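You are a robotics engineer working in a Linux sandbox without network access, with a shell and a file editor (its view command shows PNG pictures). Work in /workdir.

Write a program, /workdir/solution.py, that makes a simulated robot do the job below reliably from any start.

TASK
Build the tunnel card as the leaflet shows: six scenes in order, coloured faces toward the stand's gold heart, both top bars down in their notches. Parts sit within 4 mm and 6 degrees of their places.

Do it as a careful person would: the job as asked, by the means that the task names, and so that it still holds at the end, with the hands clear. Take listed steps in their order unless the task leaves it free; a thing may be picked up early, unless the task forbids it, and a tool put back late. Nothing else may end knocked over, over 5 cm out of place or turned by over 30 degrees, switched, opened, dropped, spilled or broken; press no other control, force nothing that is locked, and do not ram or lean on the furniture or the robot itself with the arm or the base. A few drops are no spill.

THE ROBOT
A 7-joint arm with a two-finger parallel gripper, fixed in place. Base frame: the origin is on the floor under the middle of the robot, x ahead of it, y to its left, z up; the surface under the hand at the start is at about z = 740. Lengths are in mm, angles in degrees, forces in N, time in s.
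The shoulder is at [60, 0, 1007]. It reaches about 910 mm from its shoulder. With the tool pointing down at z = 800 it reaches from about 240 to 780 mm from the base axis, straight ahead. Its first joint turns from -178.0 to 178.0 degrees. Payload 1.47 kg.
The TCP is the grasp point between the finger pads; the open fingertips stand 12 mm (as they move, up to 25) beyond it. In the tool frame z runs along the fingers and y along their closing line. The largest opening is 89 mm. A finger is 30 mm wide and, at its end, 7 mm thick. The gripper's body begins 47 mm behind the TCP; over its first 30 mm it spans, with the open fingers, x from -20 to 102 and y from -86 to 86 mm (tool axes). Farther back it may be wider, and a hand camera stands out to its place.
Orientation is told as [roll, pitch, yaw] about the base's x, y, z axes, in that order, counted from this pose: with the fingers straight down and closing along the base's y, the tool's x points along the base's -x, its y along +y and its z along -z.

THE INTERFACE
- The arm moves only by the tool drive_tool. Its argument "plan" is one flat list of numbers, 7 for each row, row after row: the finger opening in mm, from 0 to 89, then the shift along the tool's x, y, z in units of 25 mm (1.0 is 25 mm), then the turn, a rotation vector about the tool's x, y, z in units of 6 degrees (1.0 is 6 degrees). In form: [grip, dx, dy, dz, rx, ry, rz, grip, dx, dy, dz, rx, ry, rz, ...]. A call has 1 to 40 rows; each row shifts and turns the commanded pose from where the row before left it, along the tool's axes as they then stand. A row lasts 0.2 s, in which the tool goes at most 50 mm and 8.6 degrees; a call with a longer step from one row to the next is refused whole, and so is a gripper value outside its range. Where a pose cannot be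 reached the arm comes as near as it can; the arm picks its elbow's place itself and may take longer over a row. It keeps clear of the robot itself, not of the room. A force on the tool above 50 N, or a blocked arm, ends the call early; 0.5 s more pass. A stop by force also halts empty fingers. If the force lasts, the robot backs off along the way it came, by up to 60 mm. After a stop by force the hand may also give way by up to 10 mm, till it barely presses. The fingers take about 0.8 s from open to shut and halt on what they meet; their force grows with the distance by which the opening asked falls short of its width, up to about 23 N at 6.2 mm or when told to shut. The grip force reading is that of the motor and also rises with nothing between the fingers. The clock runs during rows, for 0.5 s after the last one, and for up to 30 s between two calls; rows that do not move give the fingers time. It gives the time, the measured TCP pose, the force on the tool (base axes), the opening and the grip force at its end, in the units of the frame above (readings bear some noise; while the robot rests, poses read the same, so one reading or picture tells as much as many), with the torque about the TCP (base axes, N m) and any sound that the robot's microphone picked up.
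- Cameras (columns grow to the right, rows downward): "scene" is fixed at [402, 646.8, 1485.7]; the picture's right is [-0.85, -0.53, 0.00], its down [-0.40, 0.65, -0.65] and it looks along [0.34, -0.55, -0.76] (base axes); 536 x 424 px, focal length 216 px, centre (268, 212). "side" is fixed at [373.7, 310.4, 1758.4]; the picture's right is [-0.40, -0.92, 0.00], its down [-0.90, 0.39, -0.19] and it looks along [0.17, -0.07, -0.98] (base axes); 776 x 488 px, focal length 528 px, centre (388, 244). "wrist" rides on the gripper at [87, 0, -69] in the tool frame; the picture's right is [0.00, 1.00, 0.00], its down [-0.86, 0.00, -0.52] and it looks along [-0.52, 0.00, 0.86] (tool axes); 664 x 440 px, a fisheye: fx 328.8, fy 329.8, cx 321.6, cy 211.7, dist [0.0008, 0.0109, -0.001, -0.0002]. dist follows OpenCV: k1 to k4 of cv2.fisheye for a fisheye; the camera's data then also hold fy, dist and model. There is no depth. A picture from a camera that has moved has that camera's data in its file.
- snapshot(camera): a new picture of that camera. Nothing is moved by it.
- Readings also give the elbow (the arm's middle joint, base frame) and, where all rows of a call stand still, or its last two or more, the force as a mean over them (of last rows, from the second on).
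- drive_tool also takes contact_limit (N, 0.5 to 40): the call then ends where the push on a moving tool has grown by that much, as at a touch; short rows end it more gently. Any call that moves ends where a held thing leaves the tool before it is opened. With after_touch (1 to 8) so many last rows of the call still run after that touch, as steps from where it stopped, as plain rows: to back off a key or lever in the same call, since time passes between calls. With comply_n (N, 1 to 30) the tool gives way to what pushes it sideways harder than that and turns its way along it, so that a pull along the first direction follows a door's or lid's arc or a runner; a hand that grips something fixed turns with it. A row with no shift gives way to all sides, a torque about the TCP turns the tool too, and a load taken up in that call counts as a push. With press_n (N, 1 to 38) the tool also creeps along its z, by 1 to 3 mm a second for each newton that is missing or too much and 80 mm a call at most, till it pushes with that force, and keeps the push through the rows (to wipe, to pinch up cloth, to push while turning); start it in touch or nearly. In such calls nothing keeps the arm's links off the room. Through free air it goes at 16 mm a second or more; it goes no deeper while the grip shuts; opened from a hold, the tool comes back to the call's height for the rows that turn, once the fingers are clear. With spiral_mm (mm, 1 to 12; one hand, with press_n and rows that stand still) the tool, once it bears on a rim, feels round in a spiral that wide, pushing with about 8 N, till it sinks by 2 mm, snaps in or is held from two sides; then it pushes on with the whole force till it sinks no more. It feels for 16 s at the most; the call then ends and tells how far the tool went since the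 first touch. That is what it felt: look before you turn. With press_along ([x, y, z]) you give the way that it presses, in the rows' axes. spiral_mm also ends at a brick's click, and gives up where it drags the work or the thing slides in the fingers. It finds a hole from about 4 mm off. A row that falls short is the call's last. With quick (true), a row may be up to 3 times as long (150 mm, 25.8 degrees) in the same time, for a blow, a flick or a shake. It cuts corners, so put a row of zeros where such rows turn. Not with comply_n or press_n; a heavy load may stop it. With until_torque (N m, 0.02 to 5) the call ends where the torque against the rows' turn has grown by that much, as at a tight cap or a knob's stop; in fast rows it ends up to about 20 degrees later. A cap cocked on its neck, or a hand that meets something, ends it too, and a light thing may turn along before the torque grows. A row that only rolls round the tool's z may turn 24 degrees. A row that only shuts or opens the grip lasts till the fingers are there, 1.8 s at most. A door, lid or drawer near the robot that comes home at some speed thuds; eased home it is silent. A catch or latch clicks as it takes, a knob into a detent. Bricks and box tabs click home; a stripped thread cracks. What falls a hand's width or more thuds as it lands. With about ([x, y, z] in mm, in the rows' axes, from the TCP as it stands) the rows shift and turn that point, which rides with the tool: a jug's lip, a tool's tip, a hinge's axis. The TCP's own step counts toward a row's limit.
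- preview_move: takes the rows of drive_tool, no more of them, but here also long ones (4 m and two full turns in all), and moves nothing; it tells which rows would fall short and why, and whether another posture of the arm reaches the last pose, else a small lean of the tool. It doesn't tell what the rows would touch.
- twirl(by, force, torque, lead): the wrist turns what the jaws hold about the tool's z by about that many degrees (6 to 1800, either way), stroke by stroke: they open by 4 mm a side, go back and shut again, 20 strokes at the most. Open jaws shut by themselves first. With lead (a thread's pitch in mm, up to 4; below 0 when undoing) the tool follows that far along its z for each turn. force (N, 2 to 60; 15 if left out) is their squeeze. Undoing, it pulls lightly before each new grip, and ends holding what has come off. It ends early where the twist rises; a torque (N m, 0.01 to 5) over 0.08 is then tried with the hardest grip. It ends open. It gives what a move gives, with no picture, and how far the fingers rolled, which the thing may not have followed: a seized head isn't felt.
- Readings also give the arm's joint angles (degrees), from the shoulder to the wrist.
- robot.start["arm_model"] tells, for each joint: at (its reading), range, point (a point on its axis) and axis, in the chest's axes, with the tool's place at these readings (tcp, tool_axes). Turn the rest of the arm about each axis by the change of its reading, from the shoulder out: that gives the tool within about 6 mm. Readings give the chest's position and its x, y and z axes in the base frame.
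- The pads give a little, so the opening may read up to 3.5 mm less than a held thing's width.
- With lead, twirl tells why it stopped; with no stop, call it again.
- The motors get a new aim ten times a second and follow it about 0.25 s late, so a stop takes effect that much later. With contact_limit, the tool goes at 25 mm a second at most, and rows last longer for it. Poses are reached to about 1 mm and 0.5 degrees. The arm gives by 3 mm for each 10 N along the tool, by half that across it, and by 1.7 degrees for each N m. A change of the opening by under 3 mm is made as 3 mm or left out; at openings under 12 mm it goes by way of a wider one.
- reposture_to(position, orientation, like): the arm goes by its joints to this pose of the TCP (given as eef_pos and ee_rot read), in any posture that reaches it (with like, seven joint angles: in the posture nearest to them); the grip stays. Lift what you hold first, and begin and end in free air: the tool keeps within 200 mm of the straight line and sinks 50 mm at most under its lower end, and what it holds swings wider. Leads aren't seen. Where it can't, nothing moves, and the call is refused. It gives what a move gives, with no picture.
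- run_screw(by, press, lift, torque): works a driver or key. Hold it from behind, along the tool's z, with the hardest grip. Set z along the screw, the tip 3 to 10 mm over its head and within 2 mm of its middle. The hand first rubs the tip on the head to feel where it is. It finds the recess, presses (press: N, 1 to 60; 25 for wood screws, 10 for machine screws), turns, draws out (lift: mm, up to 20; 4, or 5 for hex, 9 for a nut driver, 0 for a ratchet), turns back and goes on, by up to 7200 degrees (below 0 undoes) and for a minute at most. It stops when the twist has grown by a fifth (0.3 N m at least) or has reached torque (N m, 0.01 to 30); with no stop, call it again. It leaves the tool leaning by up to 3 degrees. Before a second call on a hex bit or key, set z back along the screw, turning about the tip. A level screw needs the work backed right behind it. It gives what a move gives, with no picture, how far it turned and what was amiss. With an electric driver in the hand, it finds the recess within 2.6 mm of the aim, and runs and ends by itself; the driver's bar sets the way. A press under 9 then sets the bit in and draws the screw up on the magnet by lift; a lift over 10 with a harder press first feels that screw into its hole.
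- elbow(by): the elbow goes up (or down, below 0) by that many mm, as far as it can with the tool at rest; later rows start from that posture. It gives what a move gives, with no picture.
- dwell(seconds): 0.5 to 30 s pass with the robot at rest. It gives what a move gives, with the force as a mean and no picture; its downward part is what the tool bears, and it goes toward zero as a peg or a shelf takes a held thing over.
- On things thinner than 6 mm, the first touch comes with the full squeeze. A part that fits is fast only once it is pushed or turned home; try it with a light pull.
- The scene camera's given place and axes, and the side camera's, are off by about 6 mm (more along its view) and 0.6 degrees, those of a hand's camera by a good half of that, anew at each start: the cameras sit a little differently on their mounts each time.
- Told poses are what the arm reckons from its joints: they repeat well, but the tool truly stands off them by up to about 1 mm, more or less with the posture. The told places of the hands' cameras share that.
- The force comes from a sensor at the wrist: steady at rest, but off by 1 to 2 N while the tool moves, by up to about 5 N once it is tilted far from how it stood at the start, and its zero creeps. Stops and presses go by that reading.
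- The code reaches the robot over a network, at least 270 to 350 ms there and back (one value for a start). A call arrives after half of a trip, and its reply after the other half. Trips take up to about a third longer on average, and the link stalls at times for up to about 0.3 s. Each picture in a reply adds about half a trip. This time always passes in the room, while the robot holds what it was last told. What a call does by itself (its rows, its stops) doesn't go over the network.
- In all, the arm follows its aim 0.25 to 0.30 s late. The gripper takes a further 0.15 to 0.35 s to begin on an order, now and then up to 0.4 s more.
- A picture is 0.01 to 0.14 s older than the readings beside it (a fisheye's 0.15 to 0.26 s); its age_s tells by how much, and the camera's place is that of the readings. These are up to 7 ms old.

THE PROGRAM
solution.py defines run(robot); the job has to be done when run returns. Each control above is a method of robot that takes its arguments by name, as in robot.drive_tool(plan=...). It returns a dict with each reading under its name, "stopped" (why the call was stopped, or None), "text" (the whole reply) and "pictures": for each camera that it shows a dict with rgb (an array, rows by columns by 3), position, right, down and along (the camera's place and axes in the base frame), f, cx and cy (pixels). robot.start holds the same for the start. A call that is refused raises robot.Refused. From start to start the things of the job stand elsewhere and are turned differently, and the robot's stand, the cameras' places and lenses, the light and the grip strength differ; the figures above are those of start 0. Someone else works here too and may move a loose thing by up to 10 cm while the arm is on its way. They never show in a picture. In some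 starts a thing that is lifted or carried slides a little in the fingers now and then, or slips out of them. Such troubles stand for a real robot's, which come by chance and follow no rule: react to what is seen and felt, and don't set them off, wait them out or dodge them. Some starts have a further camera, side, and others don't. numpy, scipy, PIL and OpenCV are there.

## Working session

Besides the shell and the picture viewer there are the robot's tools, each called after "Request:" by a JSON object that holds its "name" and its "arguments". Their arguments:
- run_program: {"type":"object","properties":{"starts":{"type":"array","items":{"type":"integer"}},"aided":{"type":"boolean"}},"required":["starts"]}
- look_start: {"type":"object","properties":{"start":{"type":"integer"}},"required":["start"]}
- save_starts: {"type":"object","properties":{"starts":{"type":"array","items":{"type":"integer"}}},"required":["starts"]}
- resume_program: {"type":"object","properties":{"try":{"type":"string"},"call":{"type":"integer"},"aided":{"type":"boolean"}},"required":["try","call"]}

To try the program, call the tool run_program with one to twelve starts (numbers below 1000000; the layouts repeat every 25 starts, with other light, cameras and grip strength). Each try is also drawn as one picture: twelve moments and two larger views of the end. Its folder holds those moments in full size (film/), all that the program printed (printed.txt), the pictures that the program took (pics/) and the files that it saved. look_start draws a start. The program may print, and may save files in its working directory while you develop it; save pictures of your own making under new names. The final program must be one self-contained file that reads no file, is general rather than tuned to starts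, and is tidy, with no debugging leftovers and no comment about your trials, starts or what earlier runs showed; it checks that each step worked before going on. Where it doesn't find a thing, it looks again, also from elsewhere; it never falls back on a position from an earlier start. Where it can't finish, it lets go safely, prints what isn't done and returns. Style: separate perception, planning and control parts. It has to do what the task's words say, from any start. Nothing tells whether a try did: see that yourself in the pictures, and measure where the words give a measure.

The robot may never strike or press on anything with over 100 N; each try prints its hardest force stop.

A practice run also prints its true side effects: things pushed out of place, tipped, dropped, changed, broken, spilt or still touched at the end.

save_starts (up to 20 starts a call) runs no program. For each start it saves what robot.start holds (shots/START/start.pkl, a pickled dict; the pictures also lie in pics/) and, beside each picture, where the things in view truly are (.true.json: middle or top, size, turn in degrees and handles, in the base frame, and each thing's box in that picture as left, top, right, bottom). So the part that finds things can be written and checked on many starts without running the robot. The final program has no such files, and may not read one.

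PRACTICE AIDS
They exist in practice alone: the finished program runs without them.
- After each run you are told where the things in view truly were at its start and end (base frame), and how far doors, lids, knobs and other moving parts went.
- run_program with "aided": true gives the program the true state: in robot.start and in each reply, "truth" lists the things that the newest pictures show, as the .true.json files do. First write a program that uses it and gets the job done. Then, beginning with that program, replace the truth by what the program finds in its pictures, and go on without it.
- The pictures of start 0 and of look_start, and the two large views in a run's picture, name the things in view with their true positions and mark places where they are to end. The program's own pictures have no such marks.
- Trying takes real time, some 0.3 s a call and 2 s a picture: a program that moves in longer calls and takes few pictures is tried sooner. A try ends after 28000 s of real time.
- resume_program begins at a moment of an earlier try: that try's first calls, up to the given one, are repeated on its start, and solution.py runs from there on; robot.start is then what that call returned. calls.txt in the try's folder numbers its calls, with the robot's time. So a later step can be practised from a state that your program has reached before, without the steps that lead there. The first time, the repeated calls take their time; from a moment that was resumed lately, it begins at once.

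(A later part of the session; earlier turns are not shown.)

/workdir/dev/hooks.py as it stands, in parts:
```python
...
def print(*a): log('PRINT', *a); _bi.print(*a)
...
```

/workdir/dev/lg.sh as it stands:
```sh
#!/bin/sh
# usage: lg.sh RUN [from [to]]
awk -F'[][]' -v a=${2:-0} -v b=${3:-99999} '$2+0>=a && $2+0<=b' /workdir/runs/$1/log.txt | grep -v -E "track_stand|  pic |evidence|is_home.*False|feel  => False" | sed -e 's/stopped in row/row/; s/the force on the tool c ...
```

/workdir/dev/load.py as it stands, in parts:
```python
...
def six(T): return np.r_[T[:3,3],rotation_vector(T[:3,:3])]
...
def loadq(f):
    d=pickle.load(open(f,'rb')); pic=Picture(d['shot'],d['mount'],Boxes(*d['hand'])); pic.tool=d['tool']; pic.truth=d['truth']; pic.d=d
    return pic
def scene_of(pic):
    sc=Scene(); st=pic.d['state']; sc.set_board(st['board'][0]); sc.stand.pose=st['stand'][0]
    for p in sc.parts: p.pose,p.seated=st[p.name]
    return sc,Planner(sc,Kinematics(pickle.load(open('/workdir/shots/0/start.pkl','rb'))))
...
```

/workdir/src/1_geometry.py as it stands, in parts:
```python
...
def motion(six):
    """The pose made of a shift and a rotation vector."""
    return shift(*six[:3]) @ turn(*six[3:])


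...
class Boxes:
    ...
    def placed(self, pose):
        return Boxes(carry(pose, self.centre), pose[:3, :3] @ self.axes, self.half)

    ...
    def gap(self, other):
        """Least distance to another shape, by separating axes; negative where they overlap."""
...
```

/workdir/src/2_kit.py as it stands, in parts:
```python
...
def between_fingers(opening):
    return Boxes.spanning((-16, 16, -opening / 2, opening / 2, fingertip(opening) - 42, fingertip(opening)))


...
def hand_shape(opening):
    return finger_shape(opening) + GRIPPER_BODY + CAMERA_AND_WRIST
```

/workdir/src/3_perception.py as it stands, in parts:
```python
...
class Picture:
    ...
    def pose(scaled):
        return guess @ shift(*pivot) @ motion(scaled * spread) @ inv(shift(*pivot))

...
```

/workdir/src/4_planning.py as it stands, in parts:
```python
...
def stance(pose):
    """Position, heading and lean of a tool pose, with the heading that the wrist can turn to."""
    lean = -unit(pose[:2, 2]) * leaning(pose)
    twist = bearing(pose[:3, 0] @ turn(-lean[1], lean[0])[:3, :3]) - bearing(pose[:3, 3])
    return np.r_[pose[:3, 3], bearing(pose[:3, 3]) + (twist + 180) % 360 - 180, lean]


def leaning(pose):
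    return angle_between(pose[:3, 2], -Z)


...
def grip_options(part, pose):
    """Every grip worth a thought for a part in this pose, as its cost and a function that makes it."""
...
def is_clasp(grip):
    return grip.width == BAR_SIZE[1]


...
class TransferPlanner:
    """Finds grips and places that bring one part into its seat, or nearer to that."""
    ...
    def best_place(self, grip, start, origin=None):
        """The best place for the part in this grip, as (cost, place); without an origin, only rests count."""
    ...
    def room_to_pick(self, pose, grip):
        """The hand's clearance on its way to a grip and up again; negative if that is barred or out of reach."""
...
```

```bash
cd /workdir && sed -n 300,600p src/5_control.py
```

```text
    def confirm(self, part):
        """Looks at a part that is expected upright, and tells whether it is there."""
        if part.pose is None or angle_between(part.pose[:3, 1], Z) > 10:
            return False
        pictures = []
        for lean in (22, 38 if part.is_card else -22):
            spot = carry(part.pose, (0, part.half[1] / 3, 0))
            front = part.pose[:2, 2] * -np.sign(part.pose[:2, 2] @ spot[:2])
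            heading = (bearing(front) + 180 - bearing(spot)) % 180 - 90 + bearing(spot)
            pictures += self.hand.look(spot, heading, lean * front, part.half[1] + 95)
            update_stand(self.scene, pictures[-1:])
            if part.seated and lean == 22:
                continue
            fit = fit_standing(self.scene, part, pictures)
            if is_sound(fit, doubt=1.5):
                part.pose = fit.pose
                return True
        return False

    def views_around(self, spot, offset):
        views = [(heading, turn(z=heading)[:2, 0] * 15) for heading in bearing(spot) + offset + np.array([-105, -10, 105])]
        views.append((bearing(spot) + offset + 90, -unit(spot[:2]) * 35))
        return [picture for heading, lean in views for picture in self.hand.look(spot, heading, lean, 170)]

    def search(self, part):
        """Finds a part that may lie or lean anywhere."""
        believed, part.pose, part.seated, part.verified = part.pose, None, False, False
        wide = self.search_pictures = self.overview(200, 0, -200)
        update_board(self.scene, wide)
        update_stand(self.scene, wide)
        # What does not show from above may be hidden among the cards in the racks or in the stand.
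        hideouts = [carry(self.scene.board.pose, (RACK_SLOTS[1], y, 50)) for y in RACKS]
        for spot in [find_roughly(self.scene, part, wide), *hideouts, carry(self.scene.stand.pose, (0, 0, 70))]:
            for offset in (0, 35, -35):
                if spot is None:
                    break
                close = self.views_around(spot, offset)
                fit = fit_anyhow(self.scene, part, close)
                if is_sound(fit, hits=60) or is_sound(fit, hits=250, misses=0.3):
                    part.pose, self.search_pictures = fit.pose, wide + close
                    return
                spot = None if fit is None else fit.pose[:3, 3]
        part.pose = believed
        self.dead_ends += 1
        raise Setback("it is not seen well enough")

    def locate(self, part):
        """Finds a part, and notes whether it is in its seat."""
        if not self.confirm(part):
            self.search(part)
        part.seated = part.verified = self.is_home(part)
        if part.seated:
            part.pose = self.scene.stand.pose @ part.seat

    def is_home(self, part):
        return any(distance < 3 and angle < 4.5
                   for distance, angle in (difference(part.pose, seat.pose) for seat in seats(self.scene, part)))

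    def see_corner(self, picture):
        """The held card's pose as believed, and where its outer corner is seen and expected."""
        card, pose = self.hand.part, self.arm.pose @ self.hand.hold
        return pose, find_held_corner(picture, card, pose), picture.project(carry(pose, outer_corner(picture, card, pose)))

    def note_corner(self, hidden):
        """Notes how a card just gripped shows in the picture, to tell later whether it has slid."""
        self.corner_offset = None
        if self.hand.part.is_card and not is_scoop(self.hand.grip) and not hidden:
            _, seen, expected = self.see_corner(self.hand.picture())
            if seen is not None and abs(seen[1] - expected[1]) < 12:
                self.corner_offset = seen - expected

    def held_pose(self, picture, spread):
        """The held card's pose as a picture shows it, and by how many pixels that differs from the belief."""
        pose, seen, expected = self.see_corner(picture)
        if seen is None:
            return pose, 0.0
        pivot = carry(inv(self.hand.hold), (0, 0, 15))
        return (fit_held(picture, self.hand.part, pose, seen - self.corner_offset, spread, pivot),
                abs((seen - self.corner_offset - expected)[1]))

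    def has_slid_far(self):
        if self.corner_offset is None:
            return False
        pose, moved = self.held_pose(self.hand.picture(), SINKING_SPREAD)
        return moved > 2.2 and not 0 < (self.arm.pose @ self.hand.hold - pose)[2, 3] < 12

    # ---- Handling

    def choose_transfer(self, part, away_from=None):
        """The best transfer that the arm can make and that has not failed before; None if there is none."""
        self.hand.untwist()
        planned = TransferPlanner(self.planner, part, away_from=away_from).transfers(straightened(part))
        untried = (transfer for transfer in planned if not self.has_failed(transfer.pick))
        for transfer in islice(untried, 25):
            hand = hand_shape(transfer.grip.opening)
            before = backed_off(transfer.pick, transfer.grip.depth + 12)
            goal = transfer.place.pose @ transfer.grip.in_part
            load = hand + part.shape.placed(inv(transfer.grip.in_part))
            if self.arm.reaches(*self.planner.route(self.arm.aim, before, hand), before, transfer.pick,
                                *self.planner.route(transfer.pick, goal, load), goal):
                return transfer
        return None

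    def has_failed(self, pose):
        return any(distance < 12 and angle < 12 for distance, angle in (difference(pose, other) for other in self.failed))

    def hover_over_rest(self, place):
        """Brings the held part over a rest, and gives the rest as it is by then: the board may have moved."""
        hand, rest = self.hand, inv(self.scene.board.pose) @ place.pose
        hand.travel(self.planner.route(self.arm.aim, place.pose @ inv(hand.hold), hand.load())[-1])
        update_board(self.scene, [hand.picture()])
        place = place._replace(pose=self.scene.board.pose @ rest)
        hand.travel(raised(place.pose @ inv(hand.hold), place.fitting.hover))
        return place

    def hover_over_seat(self, place):
        """Brings the held part over its seat, and gives the seat as it is by then: the stand may have moved."""
        hand, scene = self.hand, self.scene
        seat, seen = inv(scene.stand.pose) @ place.pose, False
        for _ in range(8):
            stand = scene.stand.pose
            hover = raised(stand @ seat @ inv(hand.hold), place.fitting.hover)
            low = norm((self.arm.aim - hover)[:2, 3]) < 8 and difference(self.arm.aim, hover)[1] < 4
            if low:
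                hand.move(hover, step=5, contact_limit=8)
            else:
                hand.travel(self.planner.route(self.arm.aim, hover, hand.load())[-1])
            picture = hand.picture()
            if self.corner_offset is not None:
                hand.hold = inv(self.arm.pose) @ self.held_pose(picture, HELD_SPREAD)[0]
            if not update_stand(scene, [picture]) and not seen:
                self.find_stand()
                seen = True
            elif low and difference(stand, scene.stand.pose)[0] < 4:
                return place._replace(pose=scene.stand.pose @ seat)
        raise Setback("the stand does not keep still")

    def put(self, part, place):
        """Lowers the held part into a place and lets go once it is in."""
        fitting, is_seat, heights = place.fitting, place.fitting in (GROOVE, NOTCHES), []
        for along, across in fitting.offsets:
            if is_seat:
                place = self.hover_over_seat(place)
            elif not heights:
                place = self.hover_over_rest(place)
            goal = place.pose @ shift(along, 0, across) @ inv(self.hand.hold)
            self.arm.settle(raised(goal, fitting.hover))
            touched = self.hand.feel(raised(goal, fitting.stop))
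            heights.append((self.arm.pose - goal)[2, 3])
            is_in = not touched or heights[-1] < max(fitting.depth - 6, max(heights) - 0.65 * fitting.depth)
            # A bar that has sunk in the fingers comes to rest early, at whatever offset.
            has_sunk = fitting is NOTCHES and len(heights) == len(fitting.offsets) and heights[-1] < min(heights) + 1.5
            if is_in or has_sunk:
                self.hand.let_go()
                part.pose, part.seated = place.pose, is_seat
                return
            self.hand.move(raised(self.arm.aim, max(fitting.hover - heights[-1], 10)), step=8)
        # A touch above the rim shows that the part hangs lower than believed.
        self.hand.hold = inv(self.arm.pose) @ raised(self.arm.pose @ self.hand.hold, min(fitting.depth - max(heights), 0))
        raise Setback("it does not go into its place")

    def carry_out(self, part, transfer):
        origin, way_out = part.pose, unhooking(self.scene, part) or tipping(self.scene, part, transfer)
        self.failed.append(transfer.pick)
        self.hand.grasp(part, transfer)
        if suits_seat(transfer.grip):
            self.failed.pop()
        self.note_corner(hidden=part.seated or part.boxes.gap(self.scene.stand.boxes) < 0)
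        part.pose, part.seated = None, False
        try:
            self.hand.lift(way_out)
            if self.put_backs < MOST_PUT_BACKS and not way_out and self.has_slid_far():
                self.put_backs += 1
                self.hand.feel(raised(transfer.pick, -5), step=3)
                self.hand.let_go()
                raise Setback("it slid in the fingers and was put back")
        except Setback:
            part.pose = origin if self.hand.part is None else None
            raise
        self.put(part, transfer.place)

    def free_hand(self):
        """Puts down what the hand still holds, as gently as it can."""
        part = self.hand.part
        if part is None:
            return
        try:
            grip = self.hand.grip._replace(in_part=inv(self.hand.hold))
            best = TransferPlanner(self.planner, part).best_place(grip, self.arm.aim)
            if best is not None:
                self.put(part, best[1])
        except Setback:
            pass
        if self.hand.part is not None:
            self.hand.feel(raised(self.arm.aim, self.scene.level - self.arm.aim[2, 3]), step=4)
            self.hand.let_go()

    def clear_way_to(self, part):
        """Puts a waiting part out of the way of a fallen one, and tells whether there was one to move."""
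        blocker = find_blocker(self.planner, part)
        if blocker is None:
            return False
        self.locate(blocker)
        transfer = self.choose_transfer(blocker, away_from=part)
        if transfer is not None:
            self.carry_out(blocker, transfer)
            self.locate(blocker)
        return transfer is not None

    def drag(self, part):
        """Slides a part that offers no grip toward where it will."""
        untried = (poses for poses in drags(self.planner, part) if not self.has_failed(poses[0]))
        for poses in islice(untried, 25):
            before = raised(poses[0], 20)
            if self.arm.reaches(*self.planner.route(self.arm.aim, before, hand_shape(0)), *poses):
                self.failed.append(poses[0])
                self.hand.slide(poses)
                part.pose = None
                return
        self.dead_ends += 1
        raise Setback("no way to take it is found")

    def advance(self, part):
        """Looks where the part is, and takes the next step toward its seat unless it is there."""
        self.free_hand()
        self.search_pictures = []
        found = self.attempt(part.name, self.locate, part)
        # A part that has gone astray may have taken others with it.
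        for other in misplaced(self.scene, self.search_pictures):
            if other is not part:
                self.locate(other)
        if part.seated or not found:
            return
        transfer = self.choose_transfer(part)
        if transfer is not None:
            self.carry_out(part, transfer)
        elif not self.clear_way_to(part):
            self.drag(part)

    # ---- The job

    def attempt(self, subject, step, *arguments):
        """Runs a step, and tells whether it went without a setback."""
        try:
            step(*arguments)
            return True
        except (Setback, self.robot.Refused) as setback:
            print(f"{subject}: {setback}")
            return False

    def install(self, part):
        """Works on a part until it is seen in its seat; tells whether it is."""
        self.failed, self.put_backs, self.dead_ends = [], 0, 0
        for _ in range(MOST_STEPS):
            self.attempt(part.name, self.advance, part)
            if part.verified or self.dead_ends >= MOST_DEAD_ENDS:
                break
        return part.verified

    def build(self):
        if any(self.attempt("survey", self.survey) for _ in range(3)):
            # The second round is for a part that has been knocked out of its seat again.
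            for part in 2 * self.scene.parts:
                if not (part.verified or self.install(part)):
                    break

    def finish(self):
        """Leaves the hand empty and clear of the work."""
        self.attempt("letting go", self.free_hand)
        if self.scene.stand.pose is not None:
            self.attempt("leaving", self.overview, 0)


def run(robot):
    builder = Builder(robot)
    for phase in (builder.build, builder.finish):
        try:
            phase()
        except Exception as error:
            print(f"Stopped early: {error!r}")
    missing = [part.name for part in builder.scene.parts if not part.verified]
    print("Not in its seat: " + ", ".join(missing) if missing else "The tunnel card is built.")
```

```bash
cd /workdir && cat dev/t21.py && cat dev/load.py && cat dev/hooks.py && ls runs | tail -14
```

```text
exec(open('load.py').read())
def case(run,n,k,v):
    pic=loadq(f'../runs/{run}/p{n:03d}.pkl'); sc,pl=scene_of(pic); part=sc.parts[k]; part.pose=motion(np.array(v,float)); return sc,pl,part
sc,pl,part=case('026_start116',32,1,[552.4,443.9,824.7,23.3,-57.7,-0.4]); t=time.time(); print(unhooking(sc,part),time.time()-t)
for t in islice(TransferPlanner(pl,part).transfers(part.pose),2): print(tell(t))
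sc,pl,part=case('026_start119',40,1,[510.2,463.7,818.6,-0.3,88.8,0.3])
for t in islice(TransferPlanner(pl,part).transfers(part.pose),3): print(tell(t), six(t.place.pose))
for v in ([488.4,463.6,766.7,2.5,166.7,1.3],[479.3,463.4,761.8,0.7,169.3,-0.3],[467.2,463.3,760.5,-1.7,170.8,-0.7],[418.7,452.2,748.6,-1.7,180,0]):
    part.pose=motion(np.array(v,float)); t=time.time()
    for poses in islice(drags(pl,part),2): print(v[:3],stance(poses[0]).round(0),len(poses),poses[-1][:3,3].round(0),round(time.time()-t,1))
import glob,pickle,sys,time
exec(''.join(open(f).read() for f in sorted(glob.glob('/workdir/src/[0-9]_*.py'))))
np.set_printoptions(suppress=True,legacy='1.25',linewidth=160,precision=2)
def tool(p,r): return frame(p,Rotation.from_euler('xyz',r,degrees=True).as_matrix())@TOOL_DOWN
def loadp(f,mount=np.eye(4),w=0):
    d=pickle.load(open(f,'rb')); T=tool(d[1],d[2])
    pic=Picture(d[0],mount,(finger_shape(w)+GRIPPER_BODY).placed(T)); pic.tool=T; pic.truth=d[3] if len(d)>3 else None
    return pic
def six(T): return np.r_[T[:3,3],rotation_vector(T[:3,:3])]
PAL={'walnut':(10,40,70),'teal':(150,150,0),'grey':(128,128,128),'timber':(20,90,160),'navy':(160,0,0),'purple':(200,0,150),'green':(0,160,0),'red':(0,0,255),'pink':(200,150,255),'yellow':(0,255,255)}
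def labels(pic): return np.array([PAL[n] for n in COLOURS],np.uint8)[pic.hue]
def draw(pic,boxes,im=None,col=(0,255,255),s=1):
    if im is None: im=cv2.resize(pic.rgb[...,::-1].astype(np.uint8),None,fx=s,fy=s,interpolation=cv2.INTER_CUBIC)
    P,_=boxes.edge_samples(3.0)
    for u in pic.project(P):
        if np.isfinite(u).all() and abs(u).max()<2000: cv2.circle(im,(int(round((u[0]+.5)*s-.5)),int(round((u[1]+.5)*s-.5))),0,col,-1)
    return im
def sheet(ims,cols,f='/workdir/pics/a.png',sc=1):
    ims=list(ims)
    while len(ims)%cols: ims.append(np.zeros_like(ims[0]))
    im=np.vstack([np.hstack(ims[i:i+cols]) for i in range(0,len(ims),cols)])
    cv2.imwrite(f,cv2.resize(im,None,fx=sc,fy=sc,interpolation=cv2.INTER_AREA))
def loadq(f):
    d=pickle.load(open(f,'rb')); pic=Picture(d['shot'],d['mount'],Boxes(*d['hand'])); pic.tool=d['tool']; pic.truth=d['truth']; pic.d=d
    return pic
def scene_of(pic):
    sc=Scene(); st=pic.d['state']; sc.set_board(st['board'][0]); sc.stand.pose=st['stand'][0]
    for p in sc.parts: p.pose,p.seated=st[p.name]
    return sc,Planner(sc,Kinematics(pickle.load(open('/workdir/shots/0/start.pkl','rb'))))
def tell(t): 
    return f"depth {t.grip.depth:.0f} open {t.grip.opening:.0f} scoop {difference(t.grip.in_part,t.grip.at_pick)[1]:.0f} at {t.grip.in_part[:2,3].round(0)} pick {stance(t.pick).round(0)} -> {t.place.fitting[:1]} {stance(t.place.pose@t.grip.in_part).round(0)}"


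# ---------------- practice hooks (never part of the final program)
import pickle as _pk, builtins as _bi, traceback as _tb, time as _tm
np.set_printoptions(suppress=True, legacy='1.25', linewidth=200, precision=1)
_LOG = open('log.txt', 'w'); _ELB = open('elbow.txt', 'w'); _S = {'n': 0, 't': 0, 'truth': None}
def log(*a): _bi.print(f"[{_S['t']:6.1f}]", *a, file=_LOG, flush=True)
def print(*a): log('PRINT', *a); _bi.print(*a)
def _six(T): return None if T is None else np.r_[T[:3, 3], rotation_vector(T[:3, :3])]
_read0 = Arm._read
def _read(self, reply):
    _read0(self, reply); _S['t'] = reply['time']; _S['truth'] = reply.get('truth') or _S['truth']
    _bi.print(reply['time'], *stance(self.pose).round(1), *reply['elbow'], *reply['joint angles'], file=_ELB, flush=True)
    if reply.get('stopped'): log('  stop', stance(self.pose), reply['stopped'][:70], reply['contact_force'], 'w', self.width)
Arm._read = _read
def _picture(self):
    self.rest(0.5); r = self.robot.snapshot(camera='wrist'); shot = r['pictures']['wrist']; _S['n'] += 1
    pic = Picture(shot, self.mount, (finger_shape(self.width) + GRIPPER_BODY).placed(self.pose)); pic.n = _S['n']; self.pose = pic.told @ self.tool_in_camera
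    sc = _S['b'].scene
    state = {b.name: (b.pose, getattr(b, 'seated', None)) for b in [sc.board, sc.stand] + sc.parts}
    if SAVE: _pk.dump(dict(shot=shot, mount=self.mount, hand=(pic.hand.centre, pic.hand.axes, pic.hand.half), tool=self.pose, state=state, truth=r.get('truth'), hold=_S['b'].hand.hold), open(f"p{_S['n']:03d}.pkl", 'wb'))
    log('  pic', _S['n'], stance(self.pose)); return pic
Arm.picture = _picture
def _fmt(v):
    if isinstance(v, Fit): return f"Fit({_six(v.pose)} hits {v.hits} miss {v.misses} doubt {v.doubt[:3].max():.2f})"
    if isinstance(v, Transfer): return f"T(depth {v.grip.depth:.0f} open {v.grip.opening:.0f} scoop {difference(v.grip.in_part, v.grip.at_pick)[1]:.0f} at {v.grip.in_part[:2, 3]} pick {stance(v.pick)} -> hover {v.place.fitting.hover} {_six(v.place.pose)})"
    if isinstance(v, Body): return v.name
    if isinstance(v, np.ndarray) and v.shape == (4, 4): return str(_six(v))
    if isinstance(v, (list, tuple)): return '[' + ','.join(_fmt(x) for x in v[:6]) + ']'
    if isinstance(v, Picture): return f"p{getattr(v, 'n', '')}"
    if isinstance(v, (Scene, Builder, Hand, Arm, Planner, Boxes)): return ''
    if isinstance(v, float): return f"{v:.1f}"
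    return str(v)[:60]
def _trace(owner, name, args=True):
    f = owner[name] if isinstance(owner, dict) else getattr(owner, name)
    def g(*a, **k):
        t = _tm.process_time(); r = f(*a, **k)
        log(name, ' '.join(_fmt(x) for x in a if not isinstance(x, (np.ndarray, Transfer, Place))) if args else '', '=>', _fmt(r), f"({_tm.process_time() - t:.1f}s)" if _tm.process_time() - t > 2 else ''); return r
    if isinstance(owner, dict): owner[name] = g
    else: setattr(owner, name, g)
for _n in ('track_stand', 'search_stand', 'fit_standing', 'fit_anyhow', 'calibrate', 'find_roughly', 'face_evidence', 'notch_evidence', 'find_blocker', 'misplaced', 'unhooking', 'tipping', 'fit_held_bar'): _trace(globals(), _n)
for _n in ('choose_transfer', 'held_pose', 'is_home'): _trace(Builder, _n)
_trace(Hand, 'feel', False)
_rep0 = Arm.reposture
def _rep(self, pose): j = self.joints; _rep0(self, pose); log('  pic-less reposture', np.round(j), '->', np.round(self.joints), difference(self.pose, pose))
Arm.reposture = _rep
_slide0 = Hand.slide
def _slide(self, poses): log('slide', stance(poses[0]), '->', stance(poses[-1])[:3]); _slide0(self, poses)
Hand.slide = _slide
_drive0 = Arm._drive
def _drive(self, poses, **o):
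    r = _drive0(self, poses, **o)
    if VERBOSE: log('    drive', len(poses), 'err', (self.pose - poses[-1])[:3, 3].round(2), rotation_vector(self.pose[:3, :3] @ poses[-1][:3, :3].T).round(2), 'w', self.width)
    return r
Arm._drive = _drive
VERBOSE = False
_init0 = Builder.__init__
def _init(self, robot): _S['b'] = self; _init0(self, robot)
Builder.__init__ = _init
_build0 = Builder.build
def _build(self):
    try: _build0(self)
    except Exception as e: log(_tb.format_exc()); raise
Builder.build = _build
SAVE = True
_grasp0 = Hand.grasp
def _grasp(self, part, transfer):
    try: _grasp0(self, part, transfer)
    finally: log('grasp width', self.arm.width)
Hand.grasp = _grasp
_ub0 = update_board
def update_board(scene, pictures):
    b = scene.board.pose; _ub0(scene, pictures)
    if scene.board.pose is not b: log('board moved', _six(inv(b) @ scene.board.pose))
033_start142
034_start140
035_start148
035_start149
035_start150
035_start151
035_start152
035_start153
035_start154
035_start155
035_start156
035_start157
035_start158
035_start159
```

```bash
cd /workdir/dev && cat t16.py && python t16.py 035_start157 124 125 126 127 131 132 ; ls ../runs/035_start157 | head -20
```

```text
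exec(open('load.py').read())
ims=[]
for f in sys.argv[2:]:
    p=loadq('../runs/%s/p%03d.pkl'%(sys.argv[1],int(f)))
    im=p.rgb[...,::-1].astype(np.uint8).copy(); cv2.putText(im,f,(5,25),0,0.9,(255,255,255),2); ims.append(im)
sheet(ims,3,sc=0.8)
calls.txt
elbow.txt
film
film.png
log.txt
p001.pkl
p002.pkl
p003.pkl
p004.pkl
p005.pkl
p006.pkl
p007.pkl
p008.pkl
p009.pkl
p010.pkl
p011.pkl
p012.pkl
p013.pkl
p014.pkl
p015.pkl
```

View /workdir/pics/a.png

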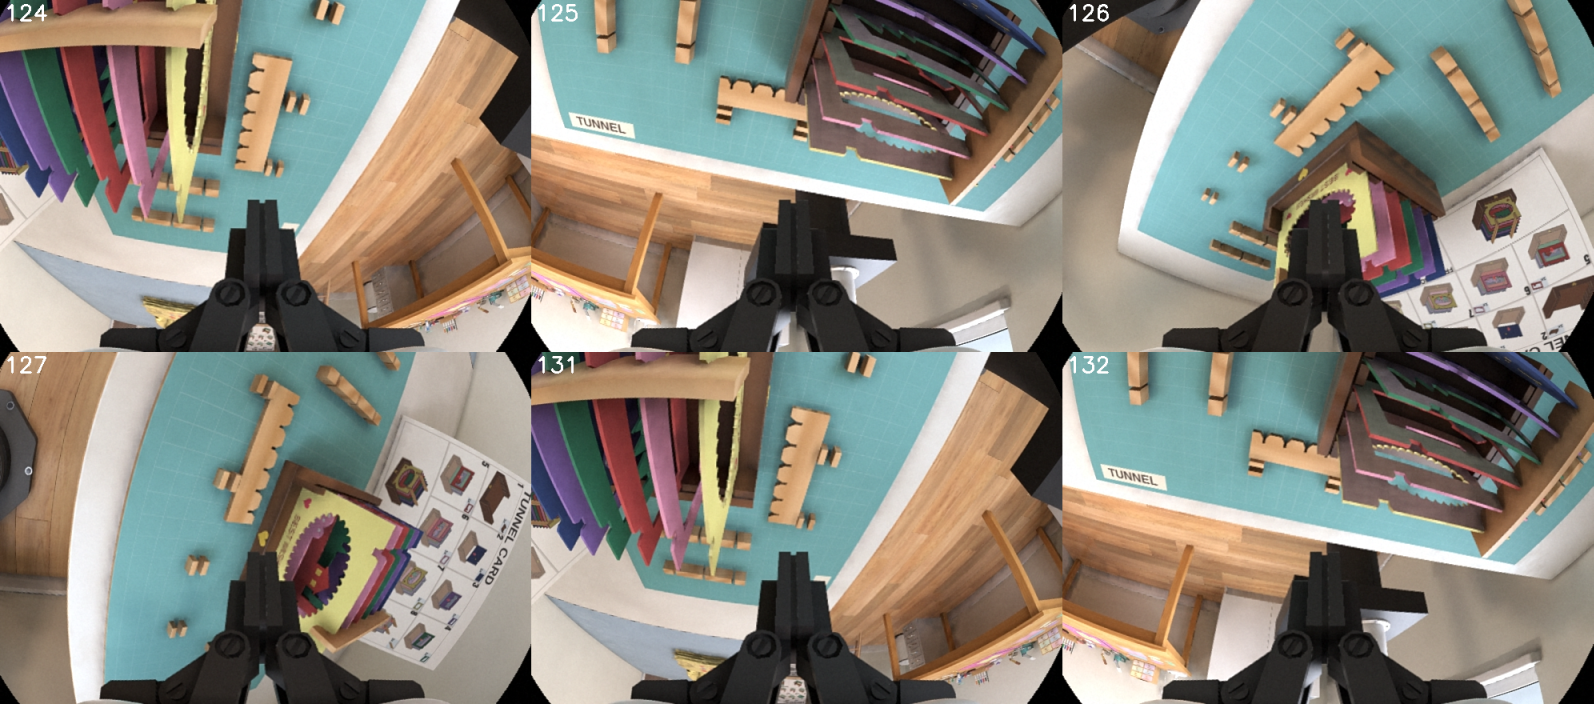

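```bash
cd /workdir/dev && cat > t30.py <<'EOF'
exec(open('load.py').read())
def case(run,n,k,v):
    pic=loadq(f'../runs/{run}/p{n:03d}.pkl'); sc,pl=scene_of(pic); part=sc.parts[k]; part.pose=motion(np.array(v,float)); return sc,pl,part
for n,v in ((127,[517.,263.9,751.8,129.2,-125.3,0]),(134,[513.3,263.9,751.8,0,0,90.])):
    sc,pl,part=case('035_start157',n,7,v)
    print(six(sc.board.pose),six(sc.stand.pose))
    tp=TransferPlanner(pl,part)
    for cost,how in grip_options(part,part.pose):
        g=how()
        if is_clasp(g):
            pick=part.pose@g.at_pick
            if leaning(pick)>60: continue
            hand=hand_shape(g.opening)
            gaps=[round(hand.placed(pick).gap(b.boxes),1) for b in [sc.fixtures,sc.stand]+sc.cards[-1:]]
            print(how.args[1:],stance(pick).round(0),round(tp.room_to_pick(part.pose,g),1),gaps, round(between_fingers(g.opening).placed(pick).gap(tp.obstacles),1), tp.best_place(g,pick,part.pose) is not None)
EOF
python t30.py | head -130
```

```text
[572.77 189.89 748.83   0.     0.    -0.04] [625.61 188.11 748.84  -0.    -0.     1.78]
(0, 0, 0, 0, 7) [517. 264. 775. -88.   0.   0.] -1 [5.1, -10.4, -3.8] 2.6 True
(0, 0, 0, 0, 3) [517. 264. 775. -88.   0.   0.] -1 [5.2, -6.8, -3.8] 1.7 True
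(0, 0, 0, 180, 7) [517. 264. 775.  92.   0.   0.] -1 [5.1, -10.4, -3.8] 2.6 True
(0, 0, 0, 180, 3) [517. 264. 775.  92.   0.   0.] -1 [5.2, -6.8, -3.8] 1.7 True
(0, 0, -10, 0, 7) [521. 264. 774. -88.  10.   0.] -1 [5.1, -18.5, -26.4] -1.4 True
(0, 0, -10, 0, 3) [521. 264. 774. -88.  10.   0.] -1 [5.2, -16.1, -26.4] -1.6 True
(0, 0, -10, 180, 7) [521. 264. 774.  92.  10.   0.] -1 [5.1, -18.5, -26.4] -1.4 True
(0, 0, -10, 180, 3) [521. 264. 774.  92.  10.   0.] -1 [5.2, -16.1, -26.4] -1.6 True
(0, 0, 10, 0, 7) [513. 264. 774. -88. -10.  -0.] -1 [5.0, -3.1, -0.9] -1.4 True
(0, 0, 10, 0, 3) [513. 264. 774. -88. -10.  -0.] -1 [5.1, 0.6, -0.9] -1.6 True
(0, 0, 10, 180, 7) [513. 264. 774.  92. -10.  -0.] -1 [5.0, -3.1, -0.9] -1.4 True
(0, 0, 10, 180, 3) [513. 264. 774.  92. -10.  -0.] -1 [5.1, 0.6, -0.9] -1.6 True
(0, -22, 0, 0, 7) [516. 286. 775. -88.   0.   0.] -1 [12.8, -1.9, -3.8] 2.6 True
(0, -22, 0, 0, 3) [516. 286. 775. -88.   0.   0.] -1 [12.6, -1.9, -3.8] 1.7 True
(0, -22, 0, 180, 7) [516. 286. 775.  92.   0.   0.] -1 [12.8, -1.9, -3.8] 2.6 True
(0, -22, 0, 180, 3) [516. 286. 775.  92.   0.   0.] -1 [12.6, -1.9, -3.8] 1.7 True
(0, -22, -10, 0, 7) [521. 286. 774. -88.  10.   0.] -1 [12.7, -1.9, -8.9] -1.4 True
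(0, -22, -10, 0, 3) [521. 286. 774. -88.  10.   0.] -1 [12.6, -1.9, -8.9] -1.6 True
(0, -22, -10, 180, 7) [521. 286. 774.  92.  10.   0.] -1 [12.7, -1.9, -8.9] -1.4 True
(0, -22, -10, 180, 3) [521. 286. 774.  92.  10.   0.] -1 [12.6, -1.9, -8.9] -1.6 True
(0, -22, 10, 0, 7) [512. 286. 774. -88. -10.  -0.] -1 [12.8, -1.9, 9.5] -1.4 True
(0, -22, 10, 0, 3) [512. 286. 774. -88. -10.  -0.] -1 [12.6, 0.6, 9.5] -1.6 True
(0, -22, 10, 180, 7) [512. 286. 774.  92. -10.  -0.] -1 [12.8, -1.9, 9.5] -1.4 True
(0, -22, 10, 180, 3) [512. 286. 774.  92. -10.  -0.] -1 [12.6, 0.6, 9.5] -1.6 True
(0, 22, 0, 0, 7) [518. 242. 775. -88.   0.   0.] -1 [-4.1, -10.1, -5.8] -2.4 True
(0, 22, 0, 0, 3) [518. 242. 775. -88.   0.   0.] -1 [-4.9, -6.8, -3.8] 1.6 True
(0, 22, 0, 180, 7) [518. 242. 775.  92.   0.   0.] -1 [-4.1, -10.1, -5.8] -2.4 True
(0, 22, 0, 180, 3) [518. 242. 775.  92.   0.   0.] -1 [-4.9, -6.8, -3.8] 1.6 True
(0, 22, -10, 0, 7) [522. 242. 774. -88.  10.   0.] -1 [-5.4, -10.1, -26.4] -1.8 True
(0, 22, -10, 0, 3) [522. 242. 774. -88.  10.   0.] -1 [-4.5, -10.1, -26.4] -1.6 True
(0, 22, -10, 180, 7) [522. 242. 774.  92.  10.   0.] -1 [-5.4, -10.1, -26.4] -1.8 True
(0, 22, -10, 180, 3) [522. 242. 774.  92.  10.   0.] -1 [-4.5, -10.1, -26.4] -1.6 True
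(0, 22, 10, 0, 7) [513. 242. 774. -88. -10.  -0.] -1 [-5.7, -3.1, -13.3] -4.6 True
(0, 22, 10, 0, 3) [513. 242. 774. -88. -10.  -0.] -1 [-7.1, 0.6, -9.6] -1.6 True
(0, 22, 10, 180, 7) [513. 242. 774.  92. -10.  -0.] -1 [-5.7, -3.1, -13.3] -4.6 True
(0, 22, 10, 180, 3) [513. 242. 774.  92. -10.  -0.] -1 [-7.1, 0.6, -9.6] -1.6 True
(0, -44, 0, 0, 7) [516. 308. 775. -88.   0.   0.] -1 [-1.3, 20.0, 13.1] -5.0 True
(0, -44, 0, 0, 3) [516. 308. 775. -88.   0.   0.] -1 [-5.3, 20.0, 13.1] -1.0 True
(0, -44, 0, 180, 7) [516. 308. 775.  92.   0.   0.] -1 [-1.3, 20.0, 13.1] -5.0 True
(0, -44, 0, 180, 3) [516. 308. 775.  92.   0.   0.] -1 [-5.3, 20.0, 13.1] -1.0 True
(0, -44, -10, 0, 7) [520. 308. 774. -88.  10.   0.] -1 [-2.8, 10.4, 1.6] -4.4 True
(0, -44, -10, 0, 3) [520. 308. 774. -88.  10.   0.] -1 [-6.8, 10.4, 1.6] -1.6 True
(0, -44, -10, 180, 7) [520. 308. 774.  92.  10.   0.] -1 [-2.8, 10.4, 13.1] -4.4 True
(0, -44, -10, 180, 3) [520. 308. 774.  92.  10.   0.] -1 [-6.8, 10.4, 13.1] -1.6 True
(0, -44, 10, 0, 7) [511. 308. 774. -88. -10.  -0.] -1 [-1.2, 20.0, 13.1] -7.1 True
(0, -44, 10, 0, 3) [511. 308. 774. -88. -10.  -0.] -1 [-5.1, 20.0, 13.1] -3.1 True
(0, -44, 10, 180, 7) [511. 308. 774.  92. -10.  -0.] -1 [-1.2, 20.0, 13.1] -7.1 True
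(0, -44, 10, 180, 3) [511. 308. 774.  92. -10.  -0.] -1 [-5.1, 20.0, 13.1] -3.1 True
(0, 44, 0, 0, 7) [518. 220. 775. -88.   0.   0.] -1 [-4.1, -4.3, -5.8] -2.2 True
(0, 44, 0, 0, 3) [518. 220. 775. -88.   0.   0.] -1 [-4.7, -0.3, -3.8] 1.7 True
(0, 44, 0, 180, 7) [518. 220. 775.  92.   0.   0.] -1 [-4.1, -4.3, -5.8] -2.2 True
(0, 44, 0, 180, 3) [518. 220. 775.  92.   0.   0.] -1 [-4.7, -0.3, -3.8] 1.7 True
(0, 44, -10, 0, 7) [523. 220. 774. -88.  10.   0.] -1 [-5.4, -8.4, -26.4] -1.6 True
(0, 44, -10, 0, 3) [523. 220. 774. -88.  10.   0.] -1 [-4.3, -4.4, -26.4] -1.6 True
(0, 44, -10, 180, 7) [523. 220. 774.  92.  10.   0.] -1 [-5.4, -8.4, -26.4] -1.6 True
(0, 44, -10, 180, 3) [523. 220. 774.  92.  10.   0.] -1 [-4.3, -4.4, -26.4] -1.6 True
(0, 44, 10, 0, 7) [514. 220. 774. -88. -10.  -0.] -1 [-3.9, -1.7, -13.3] -4.4 True
(0, 44, 10, 0, 3) [514. 220. 774. -88. -10.  -0.] -1 [-6.9, 2.0, -9.6] -1.6 True
(0, 44, 10, 180, 7) [514. 220. 774.  92. -10.  -0.] -1 [-3.9, -1.7, -13.3] -4.4 True
(0, 44, 10, 180, 3) [514. 220. 774.  92. -10.  -0.] -1 [-6.9, 2.0, -9.6] -1.6 True
[572.77 189.89 748.83   0.     0.    -0.04] [625.4  188.39 748.84  -0.    -0.     1.82]
(180, 0, 0, 0, 7) [513. 264. 775.  90.  -0.   0.] -1 [5.9, -7.5, -2.2] 2.6 True
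(180, 0, 0, 0, 3) [513. 264. 775.  90.  -0.   0.] -1 [6.0, -3.5, -2.7] 1.7 True
(180, 0, 0, 180, 7) [513. 264. 775. -90.  -0.   0.] -1 [5.9, -7.5, -2.2] 2.6 True
(180, 0, 0, 180, 3) [513. 264. 775. -90.  -0.   0.] -1 [6.0, -3.5, -2.7] 1.7 True
(180, 0, -10, 0, 7) [509. 264. 774.  90. -10.   0.] -1 [5.9, 0.2, -2.7] -1.4 True
(180, 0, -10, 0, 3) [509. 264. 774.  90. -10.   0.] -1 [5.9, 3.9, -2.7] -1.6 True
(180, 0, -10, 180, 7) [509. 264. 774. -90. -10.   0.] -1 [5.9, 0.2, -2.7] -1.4 True
(180, 0, -10, 180, 3) [509. 264. 774. -90. -10.   0.] -1 [5.9, 3.9, -2.7] -1.6 True
(180, 0, 10, 0, 7) [518. 264. 774.  90.  10.  -0.] -1 [5.9, -16.9, -22.8] -1.4 True
(180, 0, 10, 0, 3) [518. 264. 774.  90.  10.  -0.] -1 [6.0, -12.9, -22.8] -1.6 True
(180, 0, 10, 180, 7) [518. 264. 774. -90.  10.  -0.] -1 [5.9, -16.9, -22.8] -1.4 True
(180, 0, 10, 180, 3) [518. 264. 774. -90.  10.  -0.] -1 [6.0, -12.9, -22.8] -1.6 True
(180, -22, 0, 0, 7) [513. 242. 775.  90.  -0.   0.] -1 [-0.7, -7.2, -1.9] -6.8 True
(180, -22, 0, 0, 3) [513. 242. 775.  90.  -0.   0.] -1 [-3.2, -3.2, -4.6] -2.8 True
(180, -22, 0, 180, 7) [513. 242. 775. -90.  -0.   0.] -1 [-0.7, -7.2, -1.9] -6.8 True
(180, -22, 0, 180, 3) [513. 242. 775. -90.  -0.   0.] -1 [-3.2, -3.2, -4.6] -2.8 True
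(180, -22, -10, 0, 7) [509. 242. 774.  90. -10.   0.] -1 [-3.8, 0.4, -9.4] -8.9 True
(180, -22, -10, 0, 3) [509. 242. 774.  90. -10.   0.] -1 [-6.0, 4.2, -5.6] -4.9 True
(180, -22, -10, 180, 7) [509. 242. 774. -90. -10.   0.] -1 [-3.8, 0.4, -9.4] -8.9 True
(180, -22, -10, 180, 3) [509. 242. 774. -90. -10.   0.] -1 [-6.0, 4.2, -5.6] -4.9 True
(180, -22, 10, 0, 7) [518. 242. 774.  90.  10.  -0.] -1 [-0.7, -8.9, -22.8] -6.2 True
(180, -22, 10, 0, 3) [518. 242. 774.  90.  10.  -0.] -1 [-4.7, -8.9, -22.8] -2.4 True
(180, -22, 10, 180, 7) [518. 242. 774. -90.  10.  -0.] -1 [-0.7, -8.9, -22.8] -6.2 True
(180, -22, 10, 180, 3) [518. 242. 774. -90.  10.  -0.] -1 [-4.7, -8.9, -22.8] -2.4 True
(180, 22, 0, 0, 7) [513. 286. 775.  90.  -0.   0.] -1 [12.0, -3.3, -0.2] 2.6 True
(180, 22, 0, 0, 3) [513. 286. 775.  90.  -0.   0.] -1 [12.0, -3.2, -0.2] 1.7 True
(180, 22, 0, 180, 7) [513. 286. 775. -90.  -0.   0.] -1 [12.0, -3.3, -0.2] 2.6 True
(180, 22, 0, 180, 3) [513. 286. 775. -90.  -0.   0.] -1 [12.0, -3.2, -0.2] 1.7 True
(180, 22, -10, 0, 7) [509. 286. 774.  90. -10.   0.] -1 [12.0, 0.2, 13.1] -1.4 True
(180, 22, -10, 0, 3) [509. 286. 774.  90. -10.   0.] -1 [12.0, 3.9, 13.1] -1.6 True
(180, 22, -10, 180, 7) [509. 286. 774. -90. -10.   0.] -1 [12.0, 0.2, 13.1] -1.4 True
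(180, 22, -10, 180, 3) [509. 286. 774. -90. -10.   0.] -1 [12.0, 3.9, 13.1] -1.6 True
(180, 22, 10, 0, 7) [518. 286. 774.  90.  10.  -0.] -1 [12.0, -3.6, -10.7] -1.4 True
(180, 22, 10, 0, 3) [518. 286. 774.  90.  10.  -0.] -1 [12.0, -3.5, -10.7] -1.6 True
(180, 22, 10, 180, 7) [518. 286. 774. -90.  10.  -0.] -1 [12.0, -3.6, -10.7] -1.4 True
(180, 22, 10, 180, 3) [518. 286. 774. -90.  10.  -0.] -1 [12.0, -3.5, -10.7] -1.6 True
(180, -44, 0, 0, 7) [513. 220. 775.  90.  -0.   0.] -1 [-0.7, 0.3, -1.3] -6.8 True
(180, -44, 0, 0, 3) [513. 220. 775.  90.  -0.   0.] -1 [-3.2, 4.3, -5.3] -2.8 True
(180, -44, 0, 180, 7) [513. 220. 775. -90.  -0.   0.] -1 [-0.7, 0.3, -1.3] -6.8 True
(180, -44, 0, 180, 3) [513. 220. 775. -90.  -0.   0.] -1 [-3.2, 4.3, -5.3] -2.8 True
(180, -44, -10, 0, 7) [509. 220. 774.  90. -10.   0.] -1 [-3.0, 2.9, -8.7] -8.9 True
(180, -44, -10, 0, 3) [509. 220. 774.  90. -10.   0.] -1 [-3.1, 6.6, -4.9] -4.9 True
(180, -44, -10, 180, 7) [509. 220. 774. -90. -10.   0.] -1 [-3.0, 2.9, -8.7] -8.9 True
(180, -44, -10, 180, 3) [509. 220. 774. -90. -10.   0.] -1 [-3.1, 6.6, -4.9] -4.9 True
(180, -44, 10, 0, 7) [518. 220. 774.  90.  10.  -0.] -1 [-0.7, -3.9, -22.8] -6.2 True
(180, -44, 10, 0, 3) [518. 220. 774.  90.  10.  -0.] -1 [-4.7, 0.1, -22.8] -2.4 True
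(180, -44, 10, 180, 7) [518. 220. 774. -90.  10.  -0.] -1 [-0.7, -3.9, -22.8] -6.2 True
(180, -44, 10, 180, 3) [518. 220. 774. -90.  10.  -0.] -1 [-4.7, 0.1, -22.8] -2.4 True
(180, 44, 0, 0, 7) [513. 308. 775.  90.  -0.   0.] -1 [-0.8, 18.7, 11.3] -6.9 True
(180, 44, 0, 0, 3) [513. 308. 775.  90.  -0.   0.] -1 [-3.1, 18.8, 11.3] -2.9 True
(180, 44, 0, 180, 7) [513. 308. 775. -90.  -0.   0.] -1 [-0.8, 18.7, 11.3] -6.9 True
(180, 44, 0, 180, 3) [513. 308. 775. -90.  -0.   0.] -1 [-3.1, 18.8, 11.3] -2.9 True
(180, 44, -10, 0, 7) [509. 308. 774.  90. -10.   0.] -1 [-3.1, 18.9, 13.1] -9.0 True
(180, 44, -10, 0, 3) [509. 308. 774.  90. -10.   0.] -1 [-3.0, 19.0, 13.1] -5.0 True
(180, 44, -10, 180, 7) [509. 308. 774. -90. -10.   0.] -1 [-3.1, 18.9, 13.1] -9.0 True
(180, 44, -10, 180, 3) [509. 308. 774. -90. -10.   0.] -1 [-3.0, 19.0, 13.1] -5.0 True
(180, 44, 10, 0, 7) [518. 308. 774.  90.  10.  -0.] -1 [-0.7, 10.4, 11.3] -6.3 True
(180, 44, 10, 0, 3) [518. 308. 774.  90.  10.  -0.] -1 [-4.7, 10.4, 11.3] -2.5 True
(180, 44, 10, 180, 7) [518. 308. 774. -90.  10.  -0.] -1 [-0.7, 10.4, 5.2] -6.3 True
(180, 44, 10, 180, 3) [518. 308. 774. -90.  10.  -0.] -1 [-4.7, 10.4, 5.2] -2.5 True
```

```bash
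cd /workdir && dev/lg.sh 035_start157 960 1135 | cut -c1-170; cat runs/035_start157/printed.txt | head; cd dev; python t16.py 035_start157 90 91 92 98 99 100
```

```text
[ 963.7] fit_standing garden card [p85,p86] => Fit([599.7 190.8 823.2 68.8 -68.7 -70. ] hits 153 miss 4 doubt 1.05) 
[ 963.7] is_home garden card => True 
[ 963.7] misplaced [] => [] 
[ 967.1] pic-less reposture [ 4. -14. 21. 144. -36. 18. -34.] -> [ 23. -13. 1. 143. -45. 21. -26.] (0.37861455134901323, 0.15887995368088084)
[ 971.9] fit_standing window card [p87] => Fit([606. 415.1 801.8 70.8 -71. -68.3] hits 126 miss 1 doubt 0.46) 
[ 971.9] misplaced [] => [] 
[ 971.9] choose_transfer window card => T(depth 30 open 20 scoop 0 at [-1.3 47.5] pick [608. 416.5 849.4 89.8 -0. -15. ] -> hover 44 [578.3 190.8 823.3 69.2 -69.3 -69.3])
[ 971.9] unhooking window card => [] 
[ 971.9] tipping window card => [] 
[ 990.9] grasp width 2.0
[ 998.2] held_pose p89 => [[608.2 415.5 943. 69. -69.3 -69.3],0.1] 
[1004.6] held_pose p90 => [[578.7 191.5 958.1 69.1 -69.5 -69.3],0.1] 
[1011.4] held_pose p91 => [[579. 190.3 867.4 69.4 -69.6 -69.3],0.3] 
[1016.6] stop [579.1 190.7 898.2 89.7 -0.5 -15.3] row 13: touch [0.7, -1.3, 1.4] w 2.0
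[1016.6] feel => True 
[1020.8] held_pose p92 => [[578.9 190.7 867.7 69.4 -69.3 -69. ],0.1] 
[1028.5] stop [579.2 189.3 897.6 89.8 -0.2 -14.5] row 13: touch [0.1, 0.8, 1.3] w 2.0
[1028.5] feel => True 
[1032.8] held_pose p93 => [[578.4 189.1 868.4 69.1 -69.5 -69.2],0.5] 
[1040.2] stop [578.1 194.8 901.7 89.8 -0.4 -15.2] row 11: touch [0.3, -1.7, 1.5] w 2.0
[1040.2] feel => True 
[1044.2] held_pose p94 => [[578.2 192.7 867.7 69.8 -68.9 -69.5],1.2] 
[1050.7] stop [576.7 191. 898.2 89.6 -0.2 -14.7] row 13: touch [0.9, -0.5, 0.0] w 2.0
[1050.7] feel => True 
[1054.9] held_pose p95 => [[577.6 191.4 867.8 68.7 -69.6 -69.4],0.6] 
[1060.0] stop [579.1 192.2 898.7 89.4 -0.1 -15.1] row 12: touch [1.0, -1.5, 1.3] w 2.0
[1060.0] feel => True 
[1064.2] held_pose p96 => [[578. 192.3 867. 69.2 -69.6 -69.8],0.7] 
[1071.8] stop [578.2 187. 899.3 89.6 -0.3 -14.9] row 12: touch [0.2, 1.8, 1.7] w 2.0
[1071.8] feel => True 
[1076.2] held_pose p97 => [[578.1 188.7 868.5 68.5 -69.9 -69.3],1.2] 
[1084.5] stop [577.7 198.3 905.8 89.7 0.2 -15.1] row 8: touch [0.8, -2.2, 0.9] w 2.0
[1084.5] feel => True 
[1088.7] held_pose p98 => [[577.2 192. 867.6 69.5 -69.1 -69.6],2.2] 
[1094.9] held_pose p99 => [[570.7 187.4 958.4 70.3 -68.2 -68.3],0.2] 
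[1101.6] held_pose p100 => [[571.5 189.4 871.4 70.4 -68.7 -67.5],0.3] 
[1109.4] stop [570.9 193.5 912.3 91.9 0.5 -15.1] row 6: touch [0.5, 0.1, 1.0] w 2.0
[1109.4] feel => True 
[1110.9] PRINT window card: it does not go into its place
[1129.5] stop [563. 416.5 899.8 90. -0.1 -14.6] row 1: the held thing left the tool[0.6, 0.1, 0.5] w 0.0
[1135.0] pic-less reposture [ 18. 31. 24. 79. -1. 63. -51.] -> [ 36. 30. 0. 78. 13. 64. -59.] (0.5976478254540585, 0.22360677504512785)
mountain card: it slipped out of the fingers
forest card: it slipped out of the fingers
cottage card: it slipped out of the fingers
window card: it does not go into its place
left bar: it slipped out of the fingers
left bar: the hand was held up on its way
Not in its seat: left bar
```

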